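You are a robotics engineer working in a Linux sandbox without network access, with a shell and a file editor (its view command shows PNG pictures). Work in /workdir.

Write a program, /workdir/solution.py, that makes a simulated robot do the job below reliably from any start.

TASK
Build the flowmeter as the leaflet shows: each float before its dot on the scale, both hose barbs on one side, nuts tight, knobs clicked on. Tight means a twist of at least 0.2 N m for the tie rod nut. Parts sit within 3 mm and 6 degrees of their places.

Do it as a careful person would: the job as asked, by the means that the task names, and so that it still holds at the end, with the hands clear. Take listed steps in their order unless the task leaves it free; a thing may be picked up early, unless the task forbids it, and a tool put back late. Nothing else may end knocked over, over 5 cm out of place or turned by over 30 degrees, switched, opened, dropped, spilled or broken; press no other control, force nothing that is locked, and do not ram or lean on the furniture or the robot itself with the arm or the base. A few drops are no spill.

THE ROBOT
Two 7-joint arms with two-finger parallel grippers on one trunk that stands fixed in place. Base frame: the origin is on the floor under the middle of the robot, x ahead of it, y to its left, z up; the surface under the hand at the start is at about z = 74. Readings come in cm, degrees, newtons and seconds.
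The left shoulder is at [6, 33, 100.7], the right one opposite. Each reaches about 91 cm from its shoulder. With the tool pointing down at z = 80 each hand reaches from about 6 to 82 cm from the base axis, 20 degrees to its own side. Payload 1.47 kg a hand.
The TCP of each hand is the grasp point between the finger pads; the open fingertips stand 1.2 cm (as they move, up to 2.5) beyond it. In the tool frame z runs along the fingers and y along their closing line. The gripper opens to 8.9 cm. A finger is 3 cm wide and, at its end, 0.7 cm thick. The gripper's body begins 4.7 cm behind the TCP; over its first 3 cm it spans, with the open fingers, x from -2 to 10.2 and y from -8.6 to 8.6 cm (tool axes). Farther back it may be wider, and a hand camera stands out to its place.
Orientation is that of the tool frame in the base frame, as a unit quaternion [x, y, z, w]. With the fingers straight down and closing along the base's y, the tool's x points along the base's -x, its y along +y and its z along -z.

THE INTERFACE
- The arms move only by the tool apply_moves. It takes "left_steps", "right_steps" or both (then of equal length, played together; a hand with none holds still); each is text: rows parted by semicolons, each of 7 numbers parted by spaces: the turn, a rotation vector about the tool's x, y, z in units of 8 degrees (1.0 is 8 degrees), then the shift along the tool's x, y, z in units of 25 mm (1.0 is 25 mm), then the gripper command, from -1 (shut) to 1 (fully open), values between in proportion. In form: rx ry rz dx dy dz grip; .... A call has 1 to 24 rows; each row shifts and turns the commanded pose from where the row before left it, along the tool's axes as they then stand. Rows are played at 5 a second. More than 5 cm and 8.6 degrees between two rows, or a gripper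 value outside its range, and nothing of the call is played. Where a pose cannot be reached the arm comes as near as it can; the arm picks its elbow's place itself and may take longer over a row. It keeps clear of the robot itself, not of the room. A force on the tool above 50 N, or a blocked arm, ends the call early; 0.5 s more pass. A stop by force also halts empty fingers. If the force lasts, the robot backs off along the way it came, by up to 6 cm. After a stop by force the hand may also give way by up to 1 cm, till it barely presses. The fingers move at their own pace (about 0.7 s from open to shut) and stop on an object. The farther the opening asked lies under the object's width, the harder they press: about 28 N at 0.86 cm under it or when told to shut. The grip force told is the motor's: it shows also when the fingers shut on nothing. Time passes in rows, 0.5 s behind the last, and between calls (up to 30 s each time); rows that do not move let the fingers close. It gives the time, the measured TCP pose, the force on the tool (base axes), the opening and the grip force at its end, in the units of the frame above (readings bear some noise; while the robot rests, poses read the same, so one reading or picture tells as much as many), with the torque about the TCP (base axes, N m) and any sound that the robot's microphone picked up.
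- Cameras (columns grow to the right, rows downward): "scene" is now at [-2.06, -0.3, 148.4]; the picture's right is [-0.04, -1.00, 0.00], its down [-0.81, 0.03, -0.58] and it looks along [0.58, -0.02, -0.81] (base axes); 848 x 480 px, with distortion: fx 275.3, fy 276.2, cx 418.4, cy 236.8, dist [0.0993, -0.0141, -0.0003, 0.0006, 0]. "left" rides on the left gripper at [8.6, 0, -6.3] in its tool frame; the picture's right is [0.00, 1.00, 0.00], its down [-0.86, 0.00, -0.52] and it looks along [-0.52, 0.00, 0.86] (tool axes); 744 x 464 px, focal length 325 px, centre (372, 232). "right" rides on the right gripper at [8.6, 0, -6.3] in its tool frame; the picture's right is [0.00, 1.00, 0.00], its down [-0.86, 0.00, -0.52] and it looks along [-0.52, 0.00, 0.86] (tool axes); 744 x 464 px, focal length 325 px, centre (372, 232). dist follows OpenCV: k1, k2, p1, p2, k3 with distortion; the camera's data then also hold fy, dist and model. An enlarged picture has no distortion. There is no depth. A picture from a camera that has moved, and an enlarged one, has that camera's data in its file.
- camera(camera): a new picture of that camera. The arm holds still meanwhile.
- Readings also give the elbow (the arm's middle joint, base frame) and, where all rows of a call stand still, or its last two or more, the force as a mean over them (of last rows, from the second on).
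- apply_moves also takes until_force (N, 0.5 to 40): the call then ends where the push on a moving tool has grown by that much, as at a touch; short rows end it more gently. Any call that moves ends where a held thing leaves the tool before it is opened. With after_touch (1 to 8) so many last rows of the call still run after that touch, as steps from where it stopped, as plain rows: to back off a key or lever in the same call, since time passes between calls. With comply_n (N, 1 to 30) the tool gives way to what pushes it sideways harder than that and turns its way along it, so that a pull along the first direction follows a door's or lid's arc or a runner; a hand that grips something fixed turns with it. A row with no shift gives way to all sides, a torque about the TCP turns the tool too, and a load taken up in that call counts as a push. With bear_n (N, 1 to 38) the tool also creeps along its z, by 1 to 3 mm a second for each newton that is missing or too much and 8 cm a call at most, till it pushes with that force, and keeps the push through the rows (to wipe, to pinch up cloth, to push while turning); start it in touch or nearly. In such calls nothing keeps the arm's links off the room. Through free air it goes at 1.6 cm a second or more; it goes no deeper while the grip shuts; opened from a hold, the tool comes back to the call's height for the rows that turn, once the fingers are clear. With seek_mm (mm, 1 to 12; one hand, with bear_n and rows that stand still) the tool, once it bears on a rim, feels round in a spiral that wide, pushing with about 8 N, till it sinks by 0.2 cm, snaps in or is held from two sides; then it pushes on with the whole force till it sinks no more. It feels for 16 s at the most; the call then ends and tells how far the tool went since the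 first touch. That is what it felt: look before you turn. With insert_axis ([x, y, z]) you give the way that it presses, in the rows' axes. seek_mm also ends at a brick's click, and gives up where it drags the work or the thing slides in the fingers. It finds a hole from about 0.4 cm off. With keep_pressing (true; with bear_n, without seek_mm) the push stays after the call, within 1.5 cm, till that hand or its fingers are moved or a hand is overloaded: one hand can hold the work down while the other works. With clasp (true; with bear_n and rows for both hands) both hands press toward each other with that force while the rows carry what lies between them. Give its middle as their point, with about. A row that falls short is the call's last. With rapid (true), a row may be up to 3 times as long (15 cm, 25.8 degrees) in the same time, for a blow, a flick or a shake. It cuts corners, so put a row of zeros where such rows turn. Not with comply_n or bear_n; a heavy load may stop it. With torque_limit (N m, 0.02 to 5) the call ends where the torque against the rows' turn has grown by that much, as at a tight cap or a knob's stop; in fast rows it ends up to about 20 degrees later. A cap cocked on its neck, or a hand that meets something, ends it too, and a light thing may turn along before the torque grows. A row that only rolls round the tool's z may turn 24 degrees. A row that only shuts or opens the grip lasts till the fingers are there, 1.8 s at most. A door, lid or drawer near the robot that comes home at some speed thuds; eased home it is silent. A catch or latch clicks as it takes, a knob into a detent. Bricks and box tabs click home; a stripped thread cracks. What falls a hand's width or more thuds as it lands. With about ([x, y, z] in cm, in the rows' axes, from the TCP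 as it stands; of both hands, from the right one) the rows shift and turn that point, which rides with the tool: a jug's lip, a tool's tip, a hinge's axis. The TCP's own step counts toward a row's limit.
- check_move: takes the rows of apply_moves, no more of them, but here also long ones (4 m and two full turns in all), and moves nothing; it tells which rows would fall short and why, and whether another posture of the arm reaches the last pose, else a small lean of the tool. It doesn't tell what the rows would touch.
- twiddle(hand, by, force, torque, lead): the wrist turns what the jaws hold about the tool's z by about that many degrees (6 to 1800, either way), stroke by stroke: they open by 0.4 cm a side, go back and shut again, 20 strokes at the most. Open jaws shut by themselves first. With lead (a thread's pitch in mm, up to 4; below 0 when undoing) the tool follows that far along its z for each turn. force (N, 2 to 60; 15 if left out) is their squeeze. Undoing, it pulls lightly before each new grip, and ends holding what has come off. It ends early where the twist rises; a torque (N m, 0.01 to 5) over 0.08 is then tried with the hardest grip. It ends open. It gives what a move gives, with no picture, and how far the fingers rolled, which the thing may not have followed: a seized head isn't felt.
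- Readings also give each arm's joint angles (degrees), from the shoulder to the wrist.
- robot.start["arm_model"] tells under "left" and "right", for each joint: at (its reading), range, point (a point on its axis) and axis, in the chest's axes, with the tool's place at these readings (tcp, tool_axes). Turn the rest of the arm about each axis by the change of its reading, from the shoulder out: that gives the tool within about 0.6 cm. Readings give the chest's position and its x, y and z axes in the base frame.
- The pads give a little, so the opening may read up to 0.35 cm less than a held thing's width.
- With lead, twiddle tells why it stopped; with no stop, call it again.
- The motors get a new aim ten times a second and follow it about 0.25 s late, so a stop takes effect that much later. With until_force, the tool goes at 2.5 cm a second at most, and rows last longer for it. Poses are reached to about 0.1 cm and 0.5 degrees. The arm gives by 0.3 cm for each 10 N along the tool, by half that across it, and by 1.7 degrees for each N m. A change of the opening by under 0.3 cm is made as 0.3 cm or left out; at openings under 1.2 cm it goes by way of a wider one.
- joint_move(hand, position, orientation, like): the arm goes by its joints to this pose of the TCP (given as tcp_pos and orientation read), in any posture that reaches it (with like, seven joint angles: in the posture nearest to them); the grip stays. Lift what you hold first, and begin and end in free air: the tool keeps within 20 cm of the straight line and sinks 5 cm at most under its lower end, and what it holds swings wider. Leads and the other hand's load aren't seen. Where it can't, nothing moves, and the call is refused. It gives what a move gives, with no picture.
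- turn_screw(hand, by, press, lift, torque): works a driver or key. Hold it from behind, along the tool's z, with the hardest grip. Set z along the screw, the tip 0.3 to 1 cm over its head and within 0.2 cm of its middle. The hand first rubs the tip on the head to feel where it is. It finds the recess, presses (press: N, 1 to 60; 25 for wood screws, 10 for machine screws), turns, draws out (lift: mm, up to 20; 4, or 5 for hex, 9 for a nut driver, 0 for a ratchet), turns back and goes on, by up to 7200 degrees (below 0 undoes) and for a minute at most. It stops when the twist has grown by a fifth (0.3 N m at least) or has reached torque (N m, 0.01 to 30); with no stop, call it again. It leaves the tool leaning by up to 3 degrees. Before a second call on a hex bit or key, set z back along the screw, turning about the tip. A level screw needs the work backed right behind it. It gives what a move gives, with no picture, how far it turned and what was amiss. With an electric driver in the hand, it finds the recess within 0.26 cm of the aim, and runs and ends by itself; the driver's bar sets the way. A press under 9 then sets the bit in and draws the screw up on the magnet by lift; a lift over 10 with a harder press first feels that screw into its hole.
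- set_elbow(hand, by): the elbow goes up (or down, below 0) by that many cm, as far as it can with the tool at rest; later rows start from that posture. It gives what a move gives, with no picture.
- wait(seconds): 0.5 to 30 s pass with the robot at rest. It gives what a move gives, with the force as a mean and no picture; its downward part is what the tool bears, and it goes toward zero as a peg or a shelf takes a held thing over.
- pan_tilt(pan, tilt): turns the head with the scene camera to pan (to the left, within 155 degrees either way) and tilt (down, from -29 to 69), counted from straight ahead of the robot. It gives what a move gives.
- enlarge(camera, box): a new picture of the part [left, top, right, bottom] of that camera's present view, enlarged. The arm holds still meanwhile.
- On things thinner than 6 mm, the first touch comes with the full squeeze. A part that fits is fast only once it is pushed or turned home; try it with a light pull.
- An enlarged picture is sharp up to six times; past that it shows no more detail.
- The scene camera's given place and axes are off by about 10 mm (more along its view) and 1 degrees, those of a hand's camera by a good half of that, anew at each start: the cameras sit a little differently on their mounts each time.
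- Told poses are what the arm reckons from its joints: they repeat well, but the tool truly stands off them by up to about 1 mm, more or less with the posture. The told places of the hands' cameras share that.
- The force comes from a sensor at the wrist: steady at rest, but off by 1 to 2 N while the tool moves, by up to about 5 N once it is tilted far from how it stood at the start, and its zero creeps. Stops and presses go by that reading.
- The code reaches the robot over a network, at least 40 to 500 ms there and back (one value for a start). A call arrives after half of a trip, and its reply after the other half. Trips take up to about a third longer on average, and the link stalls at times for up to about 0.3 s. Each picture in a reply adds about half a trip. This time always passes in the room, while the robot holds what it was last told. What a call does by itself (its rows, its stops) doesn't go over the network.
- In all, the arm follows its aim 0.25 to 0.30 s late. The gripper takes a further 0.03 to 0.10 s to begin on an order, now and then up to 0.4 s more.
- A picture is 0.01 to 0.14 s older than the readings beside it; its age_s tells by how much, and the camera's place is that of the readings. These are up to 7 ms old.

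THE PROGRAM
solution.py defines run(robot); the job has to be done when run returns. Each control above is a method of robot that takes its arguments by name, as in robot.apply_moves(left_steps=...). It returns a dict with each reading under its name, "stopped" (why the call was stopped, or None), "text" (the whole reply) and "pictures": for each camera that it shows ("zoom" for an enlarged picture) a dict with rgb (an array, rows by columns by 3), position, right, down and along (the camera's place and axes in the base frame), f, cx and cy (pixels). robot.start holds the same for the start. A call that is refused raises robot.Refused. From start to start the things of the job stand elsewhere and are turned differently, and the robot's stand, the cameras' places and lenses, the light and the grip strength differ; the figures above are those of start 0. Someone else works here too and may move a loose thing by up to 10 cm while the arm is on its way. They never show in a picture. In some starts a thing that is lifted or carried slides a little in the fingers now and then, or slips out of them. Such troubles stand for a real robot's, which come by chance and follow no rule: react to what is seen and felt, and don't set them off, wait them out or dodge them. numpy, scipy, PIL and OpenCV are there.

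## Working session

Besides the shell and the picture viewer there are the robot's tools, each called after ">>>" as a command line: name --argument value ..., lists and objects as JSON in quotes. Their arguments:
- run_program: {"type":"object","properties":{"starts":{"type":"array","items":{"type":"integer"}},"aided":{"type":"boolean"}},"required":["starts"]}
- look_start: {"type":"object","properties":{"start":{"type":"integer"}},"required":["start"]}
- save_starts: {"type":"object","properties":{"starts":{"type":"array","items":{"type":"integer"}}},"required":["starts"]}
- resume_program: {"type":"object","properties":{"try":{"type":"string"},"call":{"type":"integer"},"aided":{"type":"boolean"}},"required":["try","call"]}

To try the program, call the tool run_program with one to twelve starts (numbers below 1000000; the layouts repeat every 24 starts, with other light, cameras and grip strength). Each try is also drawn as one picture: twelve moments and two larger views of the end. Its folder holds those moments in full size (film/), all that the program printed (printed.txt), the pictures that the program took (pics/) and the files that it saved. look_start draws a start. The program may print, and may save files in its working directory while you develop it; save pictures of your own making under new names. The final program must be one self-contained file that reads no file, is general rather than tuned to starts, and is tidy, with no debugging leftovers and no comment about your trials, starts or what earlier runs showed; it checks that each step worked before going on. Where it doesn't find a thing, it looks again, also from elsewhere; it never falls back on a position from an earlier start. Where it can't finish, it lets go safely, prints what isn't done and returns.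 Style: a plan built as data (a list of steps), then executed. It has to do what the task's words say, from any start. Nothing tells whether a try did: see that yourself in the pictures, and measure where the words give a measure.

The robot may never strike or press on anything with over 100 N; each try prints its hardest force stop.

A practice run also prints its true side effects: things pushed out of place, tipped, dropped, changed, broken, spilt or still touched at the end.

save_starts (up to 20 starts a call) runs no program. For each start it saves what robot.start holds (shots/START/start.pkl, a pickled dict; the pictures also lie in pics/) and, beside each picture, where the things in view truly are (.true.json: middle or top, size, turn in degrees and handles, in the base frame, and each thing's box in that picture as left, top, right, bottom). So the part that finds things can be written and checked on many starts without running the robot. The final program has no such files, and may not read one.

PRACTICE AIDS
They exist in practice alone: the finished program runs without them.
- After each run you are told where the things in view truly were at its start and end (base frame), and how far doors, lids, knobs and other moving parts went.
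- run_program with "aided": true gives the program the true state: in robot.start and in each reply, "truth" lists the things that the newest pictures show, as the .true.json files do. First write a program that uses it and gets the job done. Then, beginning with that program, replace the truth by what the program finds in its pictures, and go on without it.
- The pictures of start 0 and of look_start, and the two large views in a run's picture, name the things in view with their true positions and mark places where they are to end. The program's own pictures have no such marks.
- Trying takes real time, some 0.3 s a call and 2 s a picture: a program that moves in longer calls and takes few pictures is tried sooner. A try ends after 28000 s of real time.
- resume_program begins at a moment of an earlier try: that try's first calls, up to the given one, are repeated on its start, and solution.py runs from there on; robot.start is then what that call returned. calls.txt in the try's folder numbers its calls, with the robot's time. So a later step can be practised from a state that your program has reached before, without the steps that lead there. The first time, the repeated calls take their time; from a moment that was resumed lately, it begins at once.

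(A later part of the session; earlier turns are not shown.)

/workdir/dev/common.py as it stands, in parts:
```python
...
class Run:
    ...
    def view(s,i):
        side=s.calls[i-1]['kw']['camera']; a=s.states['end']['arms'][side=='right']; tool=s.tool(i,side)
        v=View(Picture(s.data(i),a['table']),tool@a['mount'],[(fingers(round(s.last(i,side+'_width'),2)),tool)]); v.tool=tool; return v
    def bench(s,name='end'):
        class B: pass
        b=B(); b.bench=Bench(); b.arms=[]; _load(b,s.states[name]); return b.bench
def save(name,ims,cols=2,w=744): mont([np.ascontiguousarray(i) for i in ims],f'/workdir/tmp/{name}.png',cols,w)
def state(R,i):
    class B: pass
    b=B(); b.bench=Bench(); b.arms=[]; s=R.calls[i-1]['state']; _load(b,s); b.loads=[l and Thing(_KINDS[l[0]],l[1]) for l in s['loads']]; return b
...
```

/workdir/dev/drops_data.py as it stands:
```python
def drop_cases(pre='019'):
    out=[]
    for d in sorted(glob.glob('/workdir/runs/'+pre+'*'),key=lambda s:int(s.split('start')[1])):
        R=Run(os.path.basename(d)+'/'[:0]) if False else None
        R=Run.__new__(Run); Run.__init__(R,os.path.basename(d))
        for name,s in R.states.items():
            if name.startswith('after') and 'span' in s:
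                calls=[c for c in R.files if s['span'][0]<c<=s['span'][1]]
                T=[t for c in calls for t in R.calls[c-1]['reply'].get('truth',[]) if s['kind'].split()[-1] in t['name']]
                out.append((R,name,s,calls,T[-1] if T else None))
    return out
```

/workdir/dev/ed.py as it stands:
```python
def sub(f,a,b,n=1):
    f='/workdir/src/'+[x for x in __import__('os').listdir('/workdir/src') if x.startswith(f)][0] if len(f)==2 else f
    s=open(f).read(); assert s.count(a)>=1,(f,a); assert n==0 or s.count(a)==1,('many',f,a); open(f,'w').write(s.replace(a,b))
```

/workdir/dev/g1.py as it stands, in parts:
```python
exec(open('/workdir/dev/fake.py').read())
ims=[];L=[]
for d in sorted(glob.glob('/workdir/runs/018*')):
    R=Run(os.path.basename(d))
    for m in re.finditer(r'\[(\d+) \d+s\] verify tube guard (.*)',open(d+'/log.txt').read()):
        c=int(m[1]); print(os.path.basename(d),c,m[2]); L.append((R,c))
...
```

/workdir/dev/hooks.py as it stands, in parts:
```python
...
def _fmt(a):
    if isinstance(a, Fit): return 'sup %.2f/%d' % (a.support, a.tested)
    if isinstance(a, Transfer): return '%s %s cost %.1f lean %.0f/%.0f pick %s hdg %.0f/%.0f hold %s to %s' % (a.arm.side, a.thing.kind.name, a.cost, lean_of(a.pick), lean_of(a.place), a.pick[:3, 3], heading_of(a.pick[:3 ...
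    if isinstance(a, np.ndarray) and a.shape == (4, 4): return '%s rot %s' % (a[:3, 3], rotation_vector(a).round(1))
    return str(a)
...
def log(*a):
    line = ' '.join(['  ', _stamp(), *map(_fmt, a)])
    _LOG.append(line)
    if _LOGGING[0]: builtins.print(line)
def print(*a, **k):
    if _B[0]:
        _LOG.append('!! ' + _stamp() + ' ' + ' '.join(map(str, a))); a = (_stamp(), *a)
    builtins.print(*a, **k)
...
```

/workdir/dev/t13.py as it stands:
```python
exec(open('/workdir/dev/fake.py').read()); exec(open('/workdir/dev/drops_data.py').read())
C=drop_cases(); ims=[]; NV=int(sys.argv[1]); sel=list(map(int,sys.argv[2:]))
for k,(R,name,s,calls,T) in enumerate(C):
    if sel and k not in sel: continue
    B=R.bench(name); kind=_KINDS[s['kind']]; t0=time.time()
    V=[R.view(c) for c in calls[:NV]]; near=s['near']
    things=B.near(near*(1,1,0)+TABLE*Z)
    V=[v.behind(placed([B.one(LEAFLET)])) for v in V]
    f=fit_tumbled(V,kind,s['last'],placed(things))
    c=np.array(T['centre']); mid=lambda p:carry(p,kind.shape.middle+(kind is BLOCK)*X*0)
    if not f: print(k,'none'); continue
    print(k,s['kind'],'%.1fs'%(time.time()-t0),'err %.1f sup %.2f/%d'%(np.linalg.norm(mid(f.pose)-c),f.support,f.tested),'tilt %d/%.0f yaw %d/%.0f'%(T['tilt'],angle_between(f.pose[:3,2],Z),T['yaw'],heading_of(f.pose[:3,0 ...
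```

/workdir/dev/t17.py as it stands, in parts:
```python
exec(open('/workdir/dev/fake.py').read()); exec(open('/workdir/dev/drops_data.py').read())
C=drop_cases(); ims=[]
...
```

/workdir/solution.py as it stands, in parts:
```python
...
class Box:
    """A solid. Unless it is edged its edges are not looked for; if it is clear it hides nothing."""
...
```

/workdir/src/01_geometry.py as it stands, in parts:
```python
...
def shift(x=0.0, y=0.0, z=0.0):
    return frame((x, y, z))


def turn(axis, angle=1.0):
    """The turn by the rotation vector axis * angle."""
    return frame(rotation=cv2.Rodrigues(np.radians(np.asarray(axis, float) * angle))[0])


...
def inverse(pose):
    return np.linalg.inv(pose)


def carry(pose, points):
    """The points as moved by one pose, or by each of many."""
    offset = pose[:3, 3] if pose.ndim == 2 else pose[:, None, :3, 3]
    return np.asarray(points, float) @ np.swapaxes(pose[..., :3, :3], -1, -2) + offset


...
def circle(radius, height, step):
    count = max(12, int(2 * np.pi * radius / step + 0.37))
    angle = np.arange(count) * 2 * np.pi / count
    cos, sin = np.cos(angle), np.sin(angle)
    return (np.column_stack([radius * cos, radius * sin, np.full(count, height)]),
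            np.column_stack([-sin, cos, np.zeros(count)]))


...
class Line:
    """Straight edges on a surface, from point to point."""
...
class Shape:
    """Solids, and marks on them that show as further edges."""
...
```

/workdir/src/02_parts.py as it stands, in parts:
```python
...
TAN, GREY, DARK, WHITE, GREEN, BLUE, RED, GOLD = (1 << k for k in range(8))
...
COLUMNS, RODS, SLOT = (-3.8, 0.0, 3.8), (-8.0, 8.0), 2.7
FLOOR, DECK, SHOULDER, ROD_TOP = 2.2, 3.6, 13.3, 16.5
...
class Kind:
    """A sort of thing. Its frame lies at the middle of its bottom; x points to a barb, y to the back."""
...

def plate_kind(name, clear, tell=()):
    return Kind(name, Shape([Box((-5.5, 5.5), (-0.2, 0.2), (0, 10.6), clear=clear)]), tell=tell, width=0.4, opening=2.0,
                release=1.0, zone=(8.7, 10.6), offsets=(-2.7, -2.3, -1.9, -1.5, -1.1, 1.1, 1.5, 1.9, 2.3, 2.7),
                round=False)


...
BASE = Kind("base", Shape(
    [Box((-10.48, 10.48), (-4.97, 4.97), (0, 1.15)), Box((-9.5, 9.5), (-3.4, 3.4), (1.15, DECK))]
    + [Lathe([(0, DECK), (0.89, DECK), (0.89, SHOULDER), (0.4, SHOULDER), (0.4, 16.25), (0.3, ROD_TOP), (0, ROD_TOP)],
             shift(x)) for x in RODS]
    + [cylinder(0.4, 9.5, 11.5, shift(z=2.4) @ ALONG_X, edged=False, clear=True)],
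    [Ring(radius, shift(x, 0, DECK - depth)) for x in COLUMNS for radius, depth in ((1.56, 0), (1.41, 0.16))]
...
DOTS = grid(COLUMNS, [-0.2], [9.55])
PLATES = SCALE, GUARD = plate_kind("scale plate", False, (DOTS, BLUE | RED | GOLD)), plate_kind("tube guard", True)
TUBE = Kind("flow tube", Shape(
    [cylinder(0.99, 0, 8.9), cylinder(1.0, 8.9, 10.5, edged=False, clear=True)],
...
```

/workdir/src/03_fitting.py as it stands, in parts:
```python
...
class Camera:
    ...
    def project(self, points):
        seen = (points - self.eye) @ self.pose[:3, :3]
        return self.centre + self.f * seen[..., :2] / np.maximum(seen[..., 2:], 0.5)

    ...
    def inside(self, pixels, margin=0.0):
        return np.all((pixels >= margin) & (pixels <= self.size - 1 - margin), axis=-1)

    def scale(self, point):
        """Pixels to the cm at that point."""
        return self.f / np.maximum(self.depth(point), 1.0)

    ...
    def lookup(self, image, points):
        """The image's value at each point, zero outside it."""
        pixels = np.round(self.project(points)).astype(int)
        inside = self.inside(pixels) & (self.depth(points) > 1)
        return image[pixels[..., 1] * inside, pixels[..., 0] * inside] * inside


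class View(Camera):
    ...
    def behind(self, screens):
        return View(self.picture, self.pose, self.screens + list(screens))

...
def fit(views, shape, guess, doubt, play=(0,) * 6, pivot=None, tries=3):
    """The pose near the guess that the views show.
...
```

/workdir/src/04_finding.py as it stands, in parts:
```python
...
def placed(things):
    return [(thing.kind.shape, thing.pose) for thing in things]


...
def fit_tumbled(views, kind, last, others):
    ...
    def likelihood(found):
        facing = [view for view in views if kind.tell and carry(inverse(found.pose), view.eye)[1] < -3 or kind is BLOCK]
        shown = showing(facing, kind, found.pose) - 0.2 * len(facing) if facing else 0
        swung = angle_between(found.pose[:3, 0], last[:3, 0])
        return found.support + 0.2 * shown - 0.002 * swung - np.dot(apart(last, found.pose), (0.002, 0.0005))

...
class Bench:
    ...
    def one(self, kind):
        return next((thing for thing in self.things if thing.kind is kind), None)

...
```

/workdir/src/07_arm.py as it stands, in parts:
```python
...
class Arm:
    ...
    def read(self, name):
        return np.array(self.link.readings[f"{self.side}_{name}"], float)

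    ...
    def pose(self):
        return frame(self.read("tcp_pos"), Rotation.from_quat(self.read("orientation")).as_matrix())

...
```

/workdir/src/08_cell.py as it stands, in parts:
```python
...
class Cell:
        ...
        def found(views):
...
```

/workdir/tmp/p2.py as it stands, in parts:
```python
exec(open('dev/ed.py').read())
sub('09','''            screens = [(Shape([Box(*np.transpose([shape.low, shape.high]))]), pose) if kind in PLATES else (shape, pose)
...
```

View /workdir/tmp/a.png

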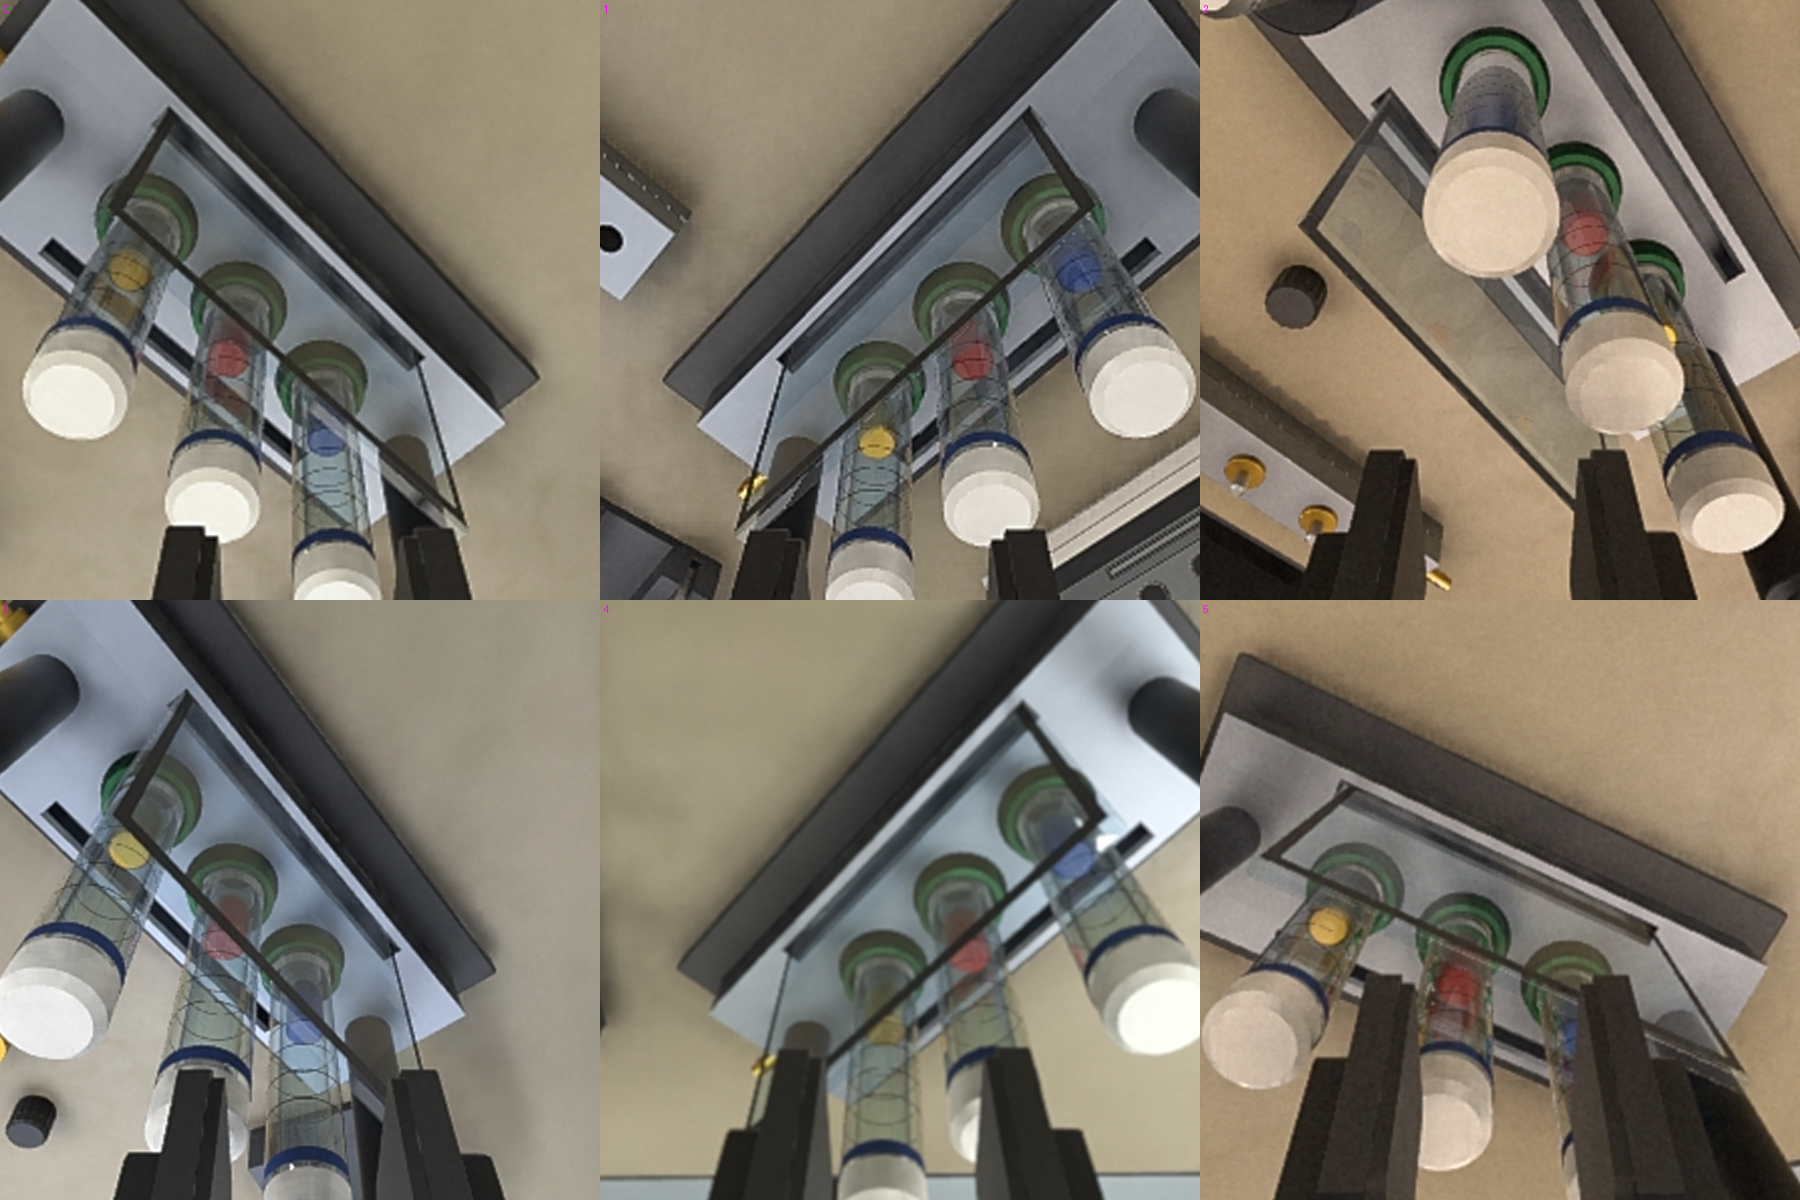

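```bash
cd /workdir; cat > dev/g2.py <<'EOF'
exec(open('/workdir/dev/fake.py').read())
L=[]
for d in sorted(glob.glob('/workdir/runs/018*')):
    R=Run(os.path.basename(d))
    for m in re.finditer(r'\[(\d+) \d+s\] verify tube guard (.*)',open(d+'/log.txt').read()):
        c=int(m[1]); b=state(R,c); g=b.bench.one(GUARD); v=R.view(c).behind(placed(t for t in b.bench.things if t is not g and (t.seat or t.kind is BASE)))
        L.append((v,b.bench.one(BASE).pose@shift(0,-SLOT,FLOOR)))
# rectified average of the front face
ims=[]
for y in (-0.2,):
  for v,p in L:
    xs=np.arange(-6.2,6.2,0.025); zs=np.arange(11.4,-0.2,-0.025)
    P=np.stack([*np.meshgrid(xs,zs)],-1); P=np.dstack([P[...,0],np.full(P.shape[:2],y),P[...,1]])
    px=v.project(carry(p,P.reshape(-1,3))).reshape(*P.shape[:2],2).astype(np.float32)
    im=cv2.remap(v.picture.rgb,px,None,cv2.INTER_CUBIC)
    for x in (-5.5,5.5): cv2.line(im,(int((x+6.2)/.025),0),(int((x+6.2)/.025),460),(255,0,255),1)
    cv2.line(im,(0,int(.8/.025)),(500,int(.8/.025)),(255,0,255),1)
    cv2.putText(im,'%.0f %.0f %.0f'%tuple(carry(inverse(p),v.eye)),(150,440),0,.7,(255,255,0),2)
    ims.append(im)
save('a',ims,4,496)
EOF
python dev/g2.py
```

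```text
(no output)
```

View /workdir/tmp/a.png

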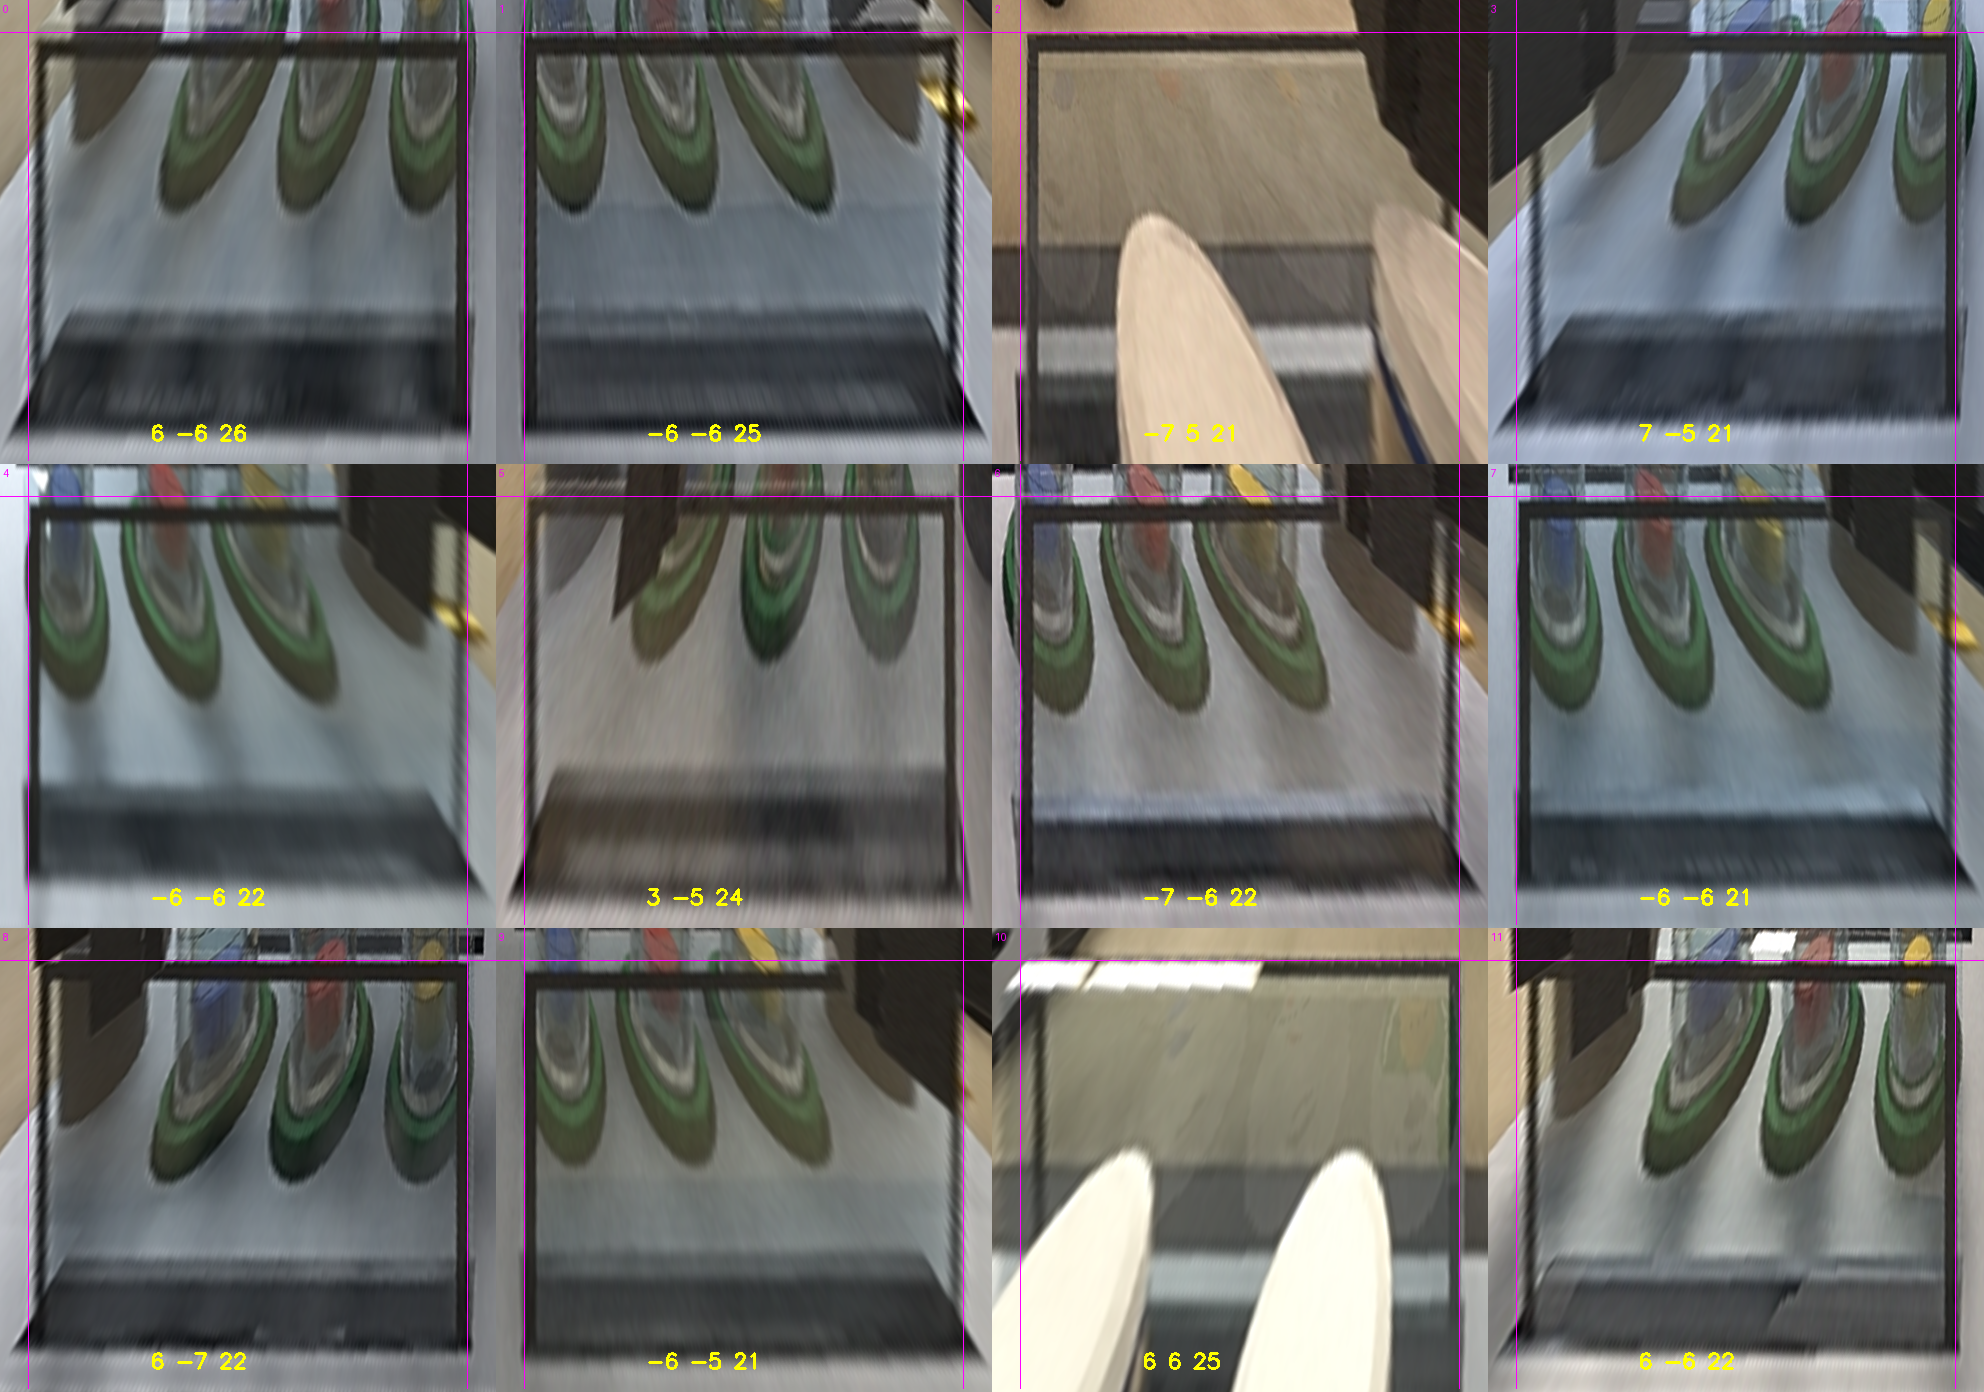

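```bash
cd /workdir; cat > /tmp/e.py <<'EOF'
exec(open('dev/ed.py').read())
sub('02','''def plate_kind(name, clear, tell=()):
    return Kind(name, Shape([Box((-5.5, 5.5), (-0.2, 0.2), (0, 10.6), clear=clear)]), tell=tell, width=0.4, opening=2.0,
                release=1.0, zone=(8.7, 10.6), offsets=(-2.7, -2.3, -1.9, -1.5, -1.1, 1.1, 1.5, 1.9, 2.3, 2.7),
                round=False)
''','''def plate_kind(name, clear, marks=(), tell=()):
    return Kind(name, Shape([Box((-5.5, 5.5), (-0.2, 0.2), (0, 10.6), clear=clear)], marks), tell=tell, round=False,
                width=0.4, opening=2.0, release=1.0, zone=(8.7, 10.6),
                offsets=(-2.7, -2.3, -1.9, -1.5, -1.1, 1.1, 1.5, 1.9, 2.3, 2.7))
''')
sub('02','''PLATES = SCALE, GUARD = plate_kind("scale plate", False, (DOTS, BLUE | RED | GOLD)), plate_kind("tube guard", True)
''','''SCALE = plate_kind("scale plate", False, tell=(DOTS, BLUE | RED | GOLD))
GUARD = plate_kind("tube guard", True, [Line((-5.2, -0.2, 0), (-5.2, -0.2, 10.2), (5.2, -0.2, 10.2), (5.2, -0.2, 0))])
PLATES = SCALE, GUARD
''')
sub('04','return found.support + 0.2 * shown','return found.merit + 0.2 * shown')
EOF
python /tmp/e.py; cat > dev/g3.py <<'EOF'
exec(open('/workdir/dev/fake.py').read())
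for d in sorted(glob.glob('/workdir/runs/018*')):
    R=Run(os.path.basename(d))
    for m in re.finditer(r'\[(\d+) \d+s\] verify tube guard (.*)',open(d+'/log.txt').read()):
        c=int(m[1]); b=state(R,c); g=b.bench.one(GUARD); v=R.view(c).behind(placed(t for t in b.bench.things if t is not g and (t.seat or t.kind is BASE)))
        s=b.bench.one(BASE).pose@shift(0,-SLOT,FLOOR)
        f=fit([v],GUARD.shape,s,(.15,.15,.15,0,0,0),(0,0,0,1.5,1.5,.5),s); f2=fit([v],GUARD.shape,s@turn(Z,180),(.15,.15,.15,0,0,0),(0,0,0,1.5,1.5,.5),s)
        print(m[2],'|',_fmt(f),_fmt(inverse(s)@f.pose),_fmt(f2))
EOF
python dev/g3.py; python dev/t13.py 4
```

```text
sup 0.74/174 [-0.02  0.04 -0.04] rot [ 0.4  0.1 -0.2] | sup 0.76/257 [-0.018 -0.09   0.008] rot [-0.   0.2  0.1] sup 0.71/252
sup 0.80/178 [ 0.02  0.06 -0.07] rot [ 0.2 -0.1  0.3] | sup 0.80/264 [ 0.011 -0.061  0.001] rot [-0.1 -0.  -0.1] sup 0.75/260
sup 0.76/128 [ 0.09  0.02 -0.01] rot [ 0.  -0.1  0. ] | sup 0.88/190 [ 0.102  0.028 -0.007] rot [ 0.   0.3 -0.1] sup 0.66/188
sup 0.76/171 [ 0.01  0.09 -0.04] rot [ 0.4  0.1 -0.2] | sup 0.74/256 [ 0.03  -0.007 -0.02 ] rot [ 0.1  0.1 -0. ] sup 0.63/255
sup 0.67/174 [ 0.04  0.03 -0.03] rot [-0.   0.   0.1] | sup 0.71/258 [-0.021  0.032  0.026] rot [-0.1  0.2 -0.1] sup 0.63/248
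sup 0.73/184 [-0.02 -0.01 -0.03] rot [-0.2 -0.  -0.2] | sup 0.78/273 [ 0.026 -0.013  0.007] rot [-0.   0.1 -0. ] sup 0.67/267
sup 0.75/157 [ 0.02  0.02 -0.05] rot [ 0.3 -0.4  0.2] | sup 0.81/238 [ 0.002  0.042 -0.105] rot [0.4 0.  0.4] sup 0.61/231
sup 0.77/183 [ 0.08  0.05 -0.09] rot [ 0.3 -0.1  0.2] | sup 0.82/273 [ 0.048  0.041 -0.148] rot [0.1 0.  0.3] sup 0.77/273
sup 0.86/176 [-0.01  0.07 -0.08] rot [ 0.2  0.  -0.2] | sup 0.81/265 [-0.001 -0.076  0.003] rot [-0.2  0.   0.1] sup 0.79/259
sup 0.75/172 [ 0.03  0.01 -0.04] rot [-0.1 -0.1  0.1] | sup 0.80/254 [ 0.004  0.021 -0.021] rot [-0.2  0.  -0. ] sup 0.71/249
sup 0.82/170 [-0.01 -0.09 -0.06] rot [-0.   0.1  0.4] | sup 0.71/248 [ 0.009  0.002 -0.018] rot [ 0.   0.  -0.1] sup 0.68/248
sup 0.72/177 [-0.04 -0.09  0.06] rot [-0.1  0.3  0.1] | sup 0.78/258 [-0.004 -0.054  0.006] rot [-0.   0.2  0. ] sup 0.69/257
0 scale plate 8.5s err 0.3 sup 0.71/464 tilt 0/0 yaw 66/67 swung -18 | 0.7, 464 0.38, 334 0.35, 463 0.35, 409 0.37, 368 0.38, 472
1 valve block 20.6s err 0.2 sup 0.74/1249 tilt 14/14 yaw -138/-138 swung 31 | 0.8, 465 0.82, 463 0.39, 537 0.33, 1248 0.34, 1278 0.38, 466
2 scale plate 7.7s err 0.5 sup 0.61/328 tilt 0/5 yaw -1/-1 swung -0 | 0.61, 327 0.46, 340 0.53, 371 0.53, 406 0.34, 333 0.42, 334
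3 valve block 21.2s err 0.2 sup 0.57/1136 tilt 16/37 yaw -121/-122 swung -107 | 0.39, 1112 0.55, 378 0.35, 906 0.37, 402 0.33, 808 0.33, 776
4 tube guard 8.9s err 0.2 sup 0.61/751 tilt 0/1 yaw -90/-89 swung 0 | 0.58, 751 0.42, 884 0.48, 826 0.46, 870 0.49, 907 0.45, 866
5 scale plate 8.4s err 0.3 sup 0.82/393 tilt 0/1 yaw -90/-90 swung 0 | 0.82, 393 0.6, 460 0.65, 417 0.76, 435 0.65, 440 0.6, 532
6 valve block 22.0s err 0.1 sup 0.79/1222 tilt 8/8 yaw -117/-117 swung -24 | 0.63, 408 0.7, 435 0.66, 1173 0.51, 449 0.56, 444 0.55, 370
7 scale plate 9.0s err 0.5 sup 0.62/369 tilt 22/23 yaw -150/-151 swung 0 | 0.62, 368 0.5, 435 0.44, 415 0.46, 377 0.53, 269 0.38, 272
8 valve block 21.3s err 0.2 sup 0.55/1198 tilt 0/13 yaw -159/-159 swung -9 | 0.59, 407 0.49, 448 0.48, 444 0.46, 658 0.36, 720 0.42, 489
9 scale plate 8.1s err 0.1 sup 0.83/381 tilt 9/9 yaw 113/113 swung 0 | 0.84, 381 0.57, 454 0.66, 334 0.53, 465 0.54, 453 0.47, 445
10 valve block 21.6s err 0.0 sup 0.75/1226 tilt 5/5 yaw 162/162 swung 24 | 0.77, 445 0.79, 436 0.35, 910 0.57, 512 0.53, 715 0.51, 811
11 tube guard 6.2s err 0.4 sup 0.67/608 tilt 0/1 yaw -93/-93 swung -0 | 0.66, 602 0.65, 284 0.4, 735 0.37, 778 0.51, 767 0.41, 729
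12 scale plate 6.8s err 0.2 sup 0.88/422 tilt 72/73 yaw -106/-106 swung 32 | 0.88, 422 0.43, 394 0.47, 393 0.44, 381 0.43, 433 0.39, 370
13 scale plate 7.2s err 0.1 sup 0.83/399 tilt 90/90 yaw 83/84 swung -16 | 0.82, 399 0.38, 460 0.61, 386 0.61, 394 0.33, 391 0.35, 477
14 tube guard 8.3s err 0.3 sup 0.68/656 tilt 97/95 yaw -152/-152 swung 6 | 0.62, 640 0.6, 592 0.63, 705 0.49, 779 0.38, 812 0.4, 754
15 scale plate 5.9s err 0.1 sup 0.74/362 tilt 105/105 yaw -171/-171 swung -13 | 0.72, 365 0.61, 304 0.63, 291 0.42, 396 0.48, 449 0.51, 422
16 valve block 16.8s err 0.1 sup 0.65/1135 tilt 9/9 yaw -155/-156 swung 3 | 0.65, 1141 0.45, 203 0.38, 1043 0.24, 818 0.36, 861 0.39, 695
17 scale plate 5.9s err 0.2 sup 0.73/355 tilt 90/89 yaw -149/-149 swung 17 | 0.73, 352 0.51, 362 0.5, 219 0.34, 257 0.43, 369 0.35, 432
18 valve block 19.3s err 0.5 sup 0.54/1204 tilt 8/9 yaw -169/-169 swung 13 | 0.4, 390 0.55, 440 0.4, 888 0.42, 600 0.27, 1184 0.15, 899
19 tube guard 9.9s err 3.5 sup 0.68/840 tilt 21/17 yaw -127/-127 swung -0 | 0.67, 588 0.52, 440 0.67, 833 0.64, 836 0.43, 619 0.43, 668
20 scale plate 7.7s err 0.2 sup 0.79/405 tilt 75/75 yaw -136/-136 swung -8 | 0.79, 406 0.74, 394 0.53, 346 0.47, 399 0.46, 434 0.52, 353
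21 valve block 18.8s err 0.2 sup 0.84/647 tilt 90/90 yaw -135/-135 swung 0 | 0.7, 959 0.84, 649 0.63, 481 0.49, 421 0.52, 451 0.67, 389
22 tube guard 9.6s err 0.3 sup 0.58/708 tilt 86/86 yaw -75/-75 swung 16 | 0.51, 421 0.52, 744 0.41, 624 0.31, 546 0.34, 690 0.5, 713
23 scale plate 8.0s err 0.2 sup 0.69/427 tilt 90/90 yaw -95/-95 swung -3 | 0.69, 427 0.46, 332 0.43, 385 0.41, 345 0.64, 308 0.51, 435
24 valve block 19.3s err 0.1 sup 0.76/1073 tilt 0/0 yaw -70/-70 swung 18 | 0.82, 433 0.84, 405 0.46, 390 0.43, 505 0.59, 335 0.49, 416
25 scale plate 6.9s err 0.1 sup 0.90/334 tilt 8/7 yaw -1/-1 swung -0 | 0.79, 327 0.55, 421 0.5, 340 0.58, 392 0.62, 371 0.53, 372
26 valve block 24.0s err 0.2 sup 0.72/726 tilt 90/89 yaw 152/152 swung 66 | 0.7, 721 0.38, 950 0.46, 815 0.39, 579 0.44, 769 0.3, 950
```

```bash
cd /workdir; cat dev/exp3.py; cat dev/t10.py; ls runs | tail -30; cat dev/ed.py; cat dev/show.py
```

```text
def _run(robot):
    b = Builder(robot); _B[0] = b; rnd = random.Random(int(robot.start['left_tcp_pos'][0] * 1000))
    print(cv2.__version__, hasattr(cv2, 'createLineSegmentDetector'))
    for step in PLAN[:8]:
        carry_out(b, step)
    order = PLAN[14:17]
    if rnd.random() < 0.5:
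        carry_out(b, order[0]); order = order[1:]
    for step in order:
        seat = step.seat
        mark(b, step); DROPS[step.name] = rnd.uniform(0.15, 1.0); b.dropped = None; b.planner.shunned = []
        if not b.bench.loose(seat.kind): continue
        try: b.place(seat)
        except Setback as e: print(step.name, e)
        for arm in b.arms:
            if arm.load:
                last = arm.pose @ arm.load.pose; near = arm.pose[:3, 3]; arm.load = None; first = len(_REC)
                _STATES['after ' + step.name] = _dump(b)
                try:
                    arm.back_off()
                    keep, b.bench.update = b.bench.update, lambda views: None
                    b.survey(lambda views: False, near, limit=4)
                    b.bench.update = keep
                except Setback as e: print('look', e)
                print('SEEN', seat.kind.name, first, len(_REC), [(t.get('centre'), t.get('tilt')) for t in b.link.readings.get('truth', []) if seat.kind.name.split()[-1] in t['name']])
                _STATES['after ' + step.name].update(last=last, near=near, span=(first, len(_REC)), kind=seat.kind.name)
ATTEMPTS = 4
exec(open('/workdir/dev/fake.py').read())
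B,arms=layout(0)
print(arms[0].chain.range, arms[0].chain.points)
post=cylinder(4,62,150).surface(2.5)+(-4,0,0)
cols=np.vstack([cylinder(10,62,108).surface(2.5)+a.chain.shoulder*(1,1,0) for a in arms]+[post])
for p in (35,45):
  for edge in (18,22,26,32,40,50):
    for arm in arms:
        line=''
        for y in range(40,-75,-5):
            P=[];M=[]
            for yaw in range(-75,76,15):
                for roll in (90,-90):
                    P.append(flat(edge-3,y,TABLE+1.5,yaw)@turn(Y,90+p)@turn(Z,roll)); M.append((yaw,roll))
            P=np.array(P); q,s=arm.chain.solve(P)
            best=None
            for k in np.argsort(s+np.array([abs(m[0])/60 for m in M])):
                if not np.isfinite(s[k]): break
                J=arm.chain.forward(q[k][None])[1][0]
                if BODY.distance(carry(inverse(P[k]),cols)).min()>2 and np.linalg.norm(cols-J[4],axis=1).min()>8: best=k;break
            line+='   .    ' if best is None else '%4d/%3.1f'%(M[best][0],s[best])
        print(p,edge,arm.side[0],line)
print('        ',''.join('%8d'%y for y in range(40,-75,-5)))
017_start11
017_start13
017_start19
017_start20
018_start49
018_start51
018_start53
018_start54
018_start58
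018_start59
018_start61
018_start63
018_start66
018_start67
018_start68
018_start71
019_start100
019_start102
019_start103
019_start106
019_start109
019_start111
019_start112
019_start116
019_start119
019_start96
019_start98
019_start99
020_start82
021_start82
def sub(f,a,b,n=1):
    f='/workdir/src/'+[x for x in __import__('os').listdir('/workdir/src') if x.startswith(f)][0] if len(f)==2 else f
    s=open(f).read(); assert s.count(a)>=1,(f,a); assert n==0 or s.count(a)==1,('many',f,a); open(f,'w').write(s.replace(a,b))
import sys,pickle,glob,numpy as np
np.set_printoptions(precision=2,suppress=True,linewidth=200)
from scipy.spatial.transform import Rotation
r=pickle.load(open(glob.glob('/workdir/runs/'+sys.argv[1]+'*/rec.pkl')[0],'rb')); side=sys.argv[2]; a,b=int(sys.argv[3]),int(sys.argv[4])
for i in range(a,b+1):
    c=r['calls'][i-1]; p=c['reply']; kw={k:(v if 'steps' not in k else '%d rows'%(v.count(';')+1)) for k,v in c['kw'].items()}
    aim=c['aims'][side=='right']
    if side+'_tcp_pos' not in p: print(i,c['control']); continue
    R=Rotation.from_quat(p[side+'_orientation']).as_matrix()
    print(i,'%.1f'%p['time_s'],c['control'],kw,'pos',np.array(p[side+'_tcp_pos']),'err',np.array(p[side+'_tcp_pos'])-aim[:3,3],Rotation.from_matrix(R@aim[:3,:3].T).as_rotvec(degrees=True),'F',p[side+'_force'],p.get(side+'_mean force',''),'M',p[side+'_moment'],'w',p[side+'_width'],p[side+'_gripper_force'],p['stopped'] or '',[l for l in p['text'].split('\n') if l and not l.startswith(('left','right','time_s','chest','head pan'))] if len(sys.argv)>5 else '')
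```

```bash
cd /workdir; cat > dev/t18.py <<'EOF'
exec(open('/workdir/dev/fake.py').read()); exec(open('/workdir/dev/drops_data.py').read())
C=drop_cases(); ims=[]
for k,(R,name,s,calls,T) in enumerate(C):
    c=np.array(T['centre']); V=[R.view(c) for c in calls[:4]]
    v=max(V,key=lambda v:v.scale(c)*v.inside(v.project(c),60)*(v.lookup(v.colours,c[None])[0]>0))
    p=v.project(c); h=13*v.scale(c); z=160/h
    M=np.array([[z,0,160-z*p[0]],[0,z,160-z*p[1]]]); im=cv2.warpAffine(v.picture.rgb,M,(320,320),flags=cv2.INTER_CUBIC)
    cv2.circle(im,(160,160),3,(255,0,255),-1); cv2.putText(im,'%s %d'%(s['kind'][-5:],T['tilt']),(30,20),0,.6,(255,255,0),2); ims.append(im)
save('a',ims,6,320)
EOF
python dev/t18.py
```

```text
(no output)
```

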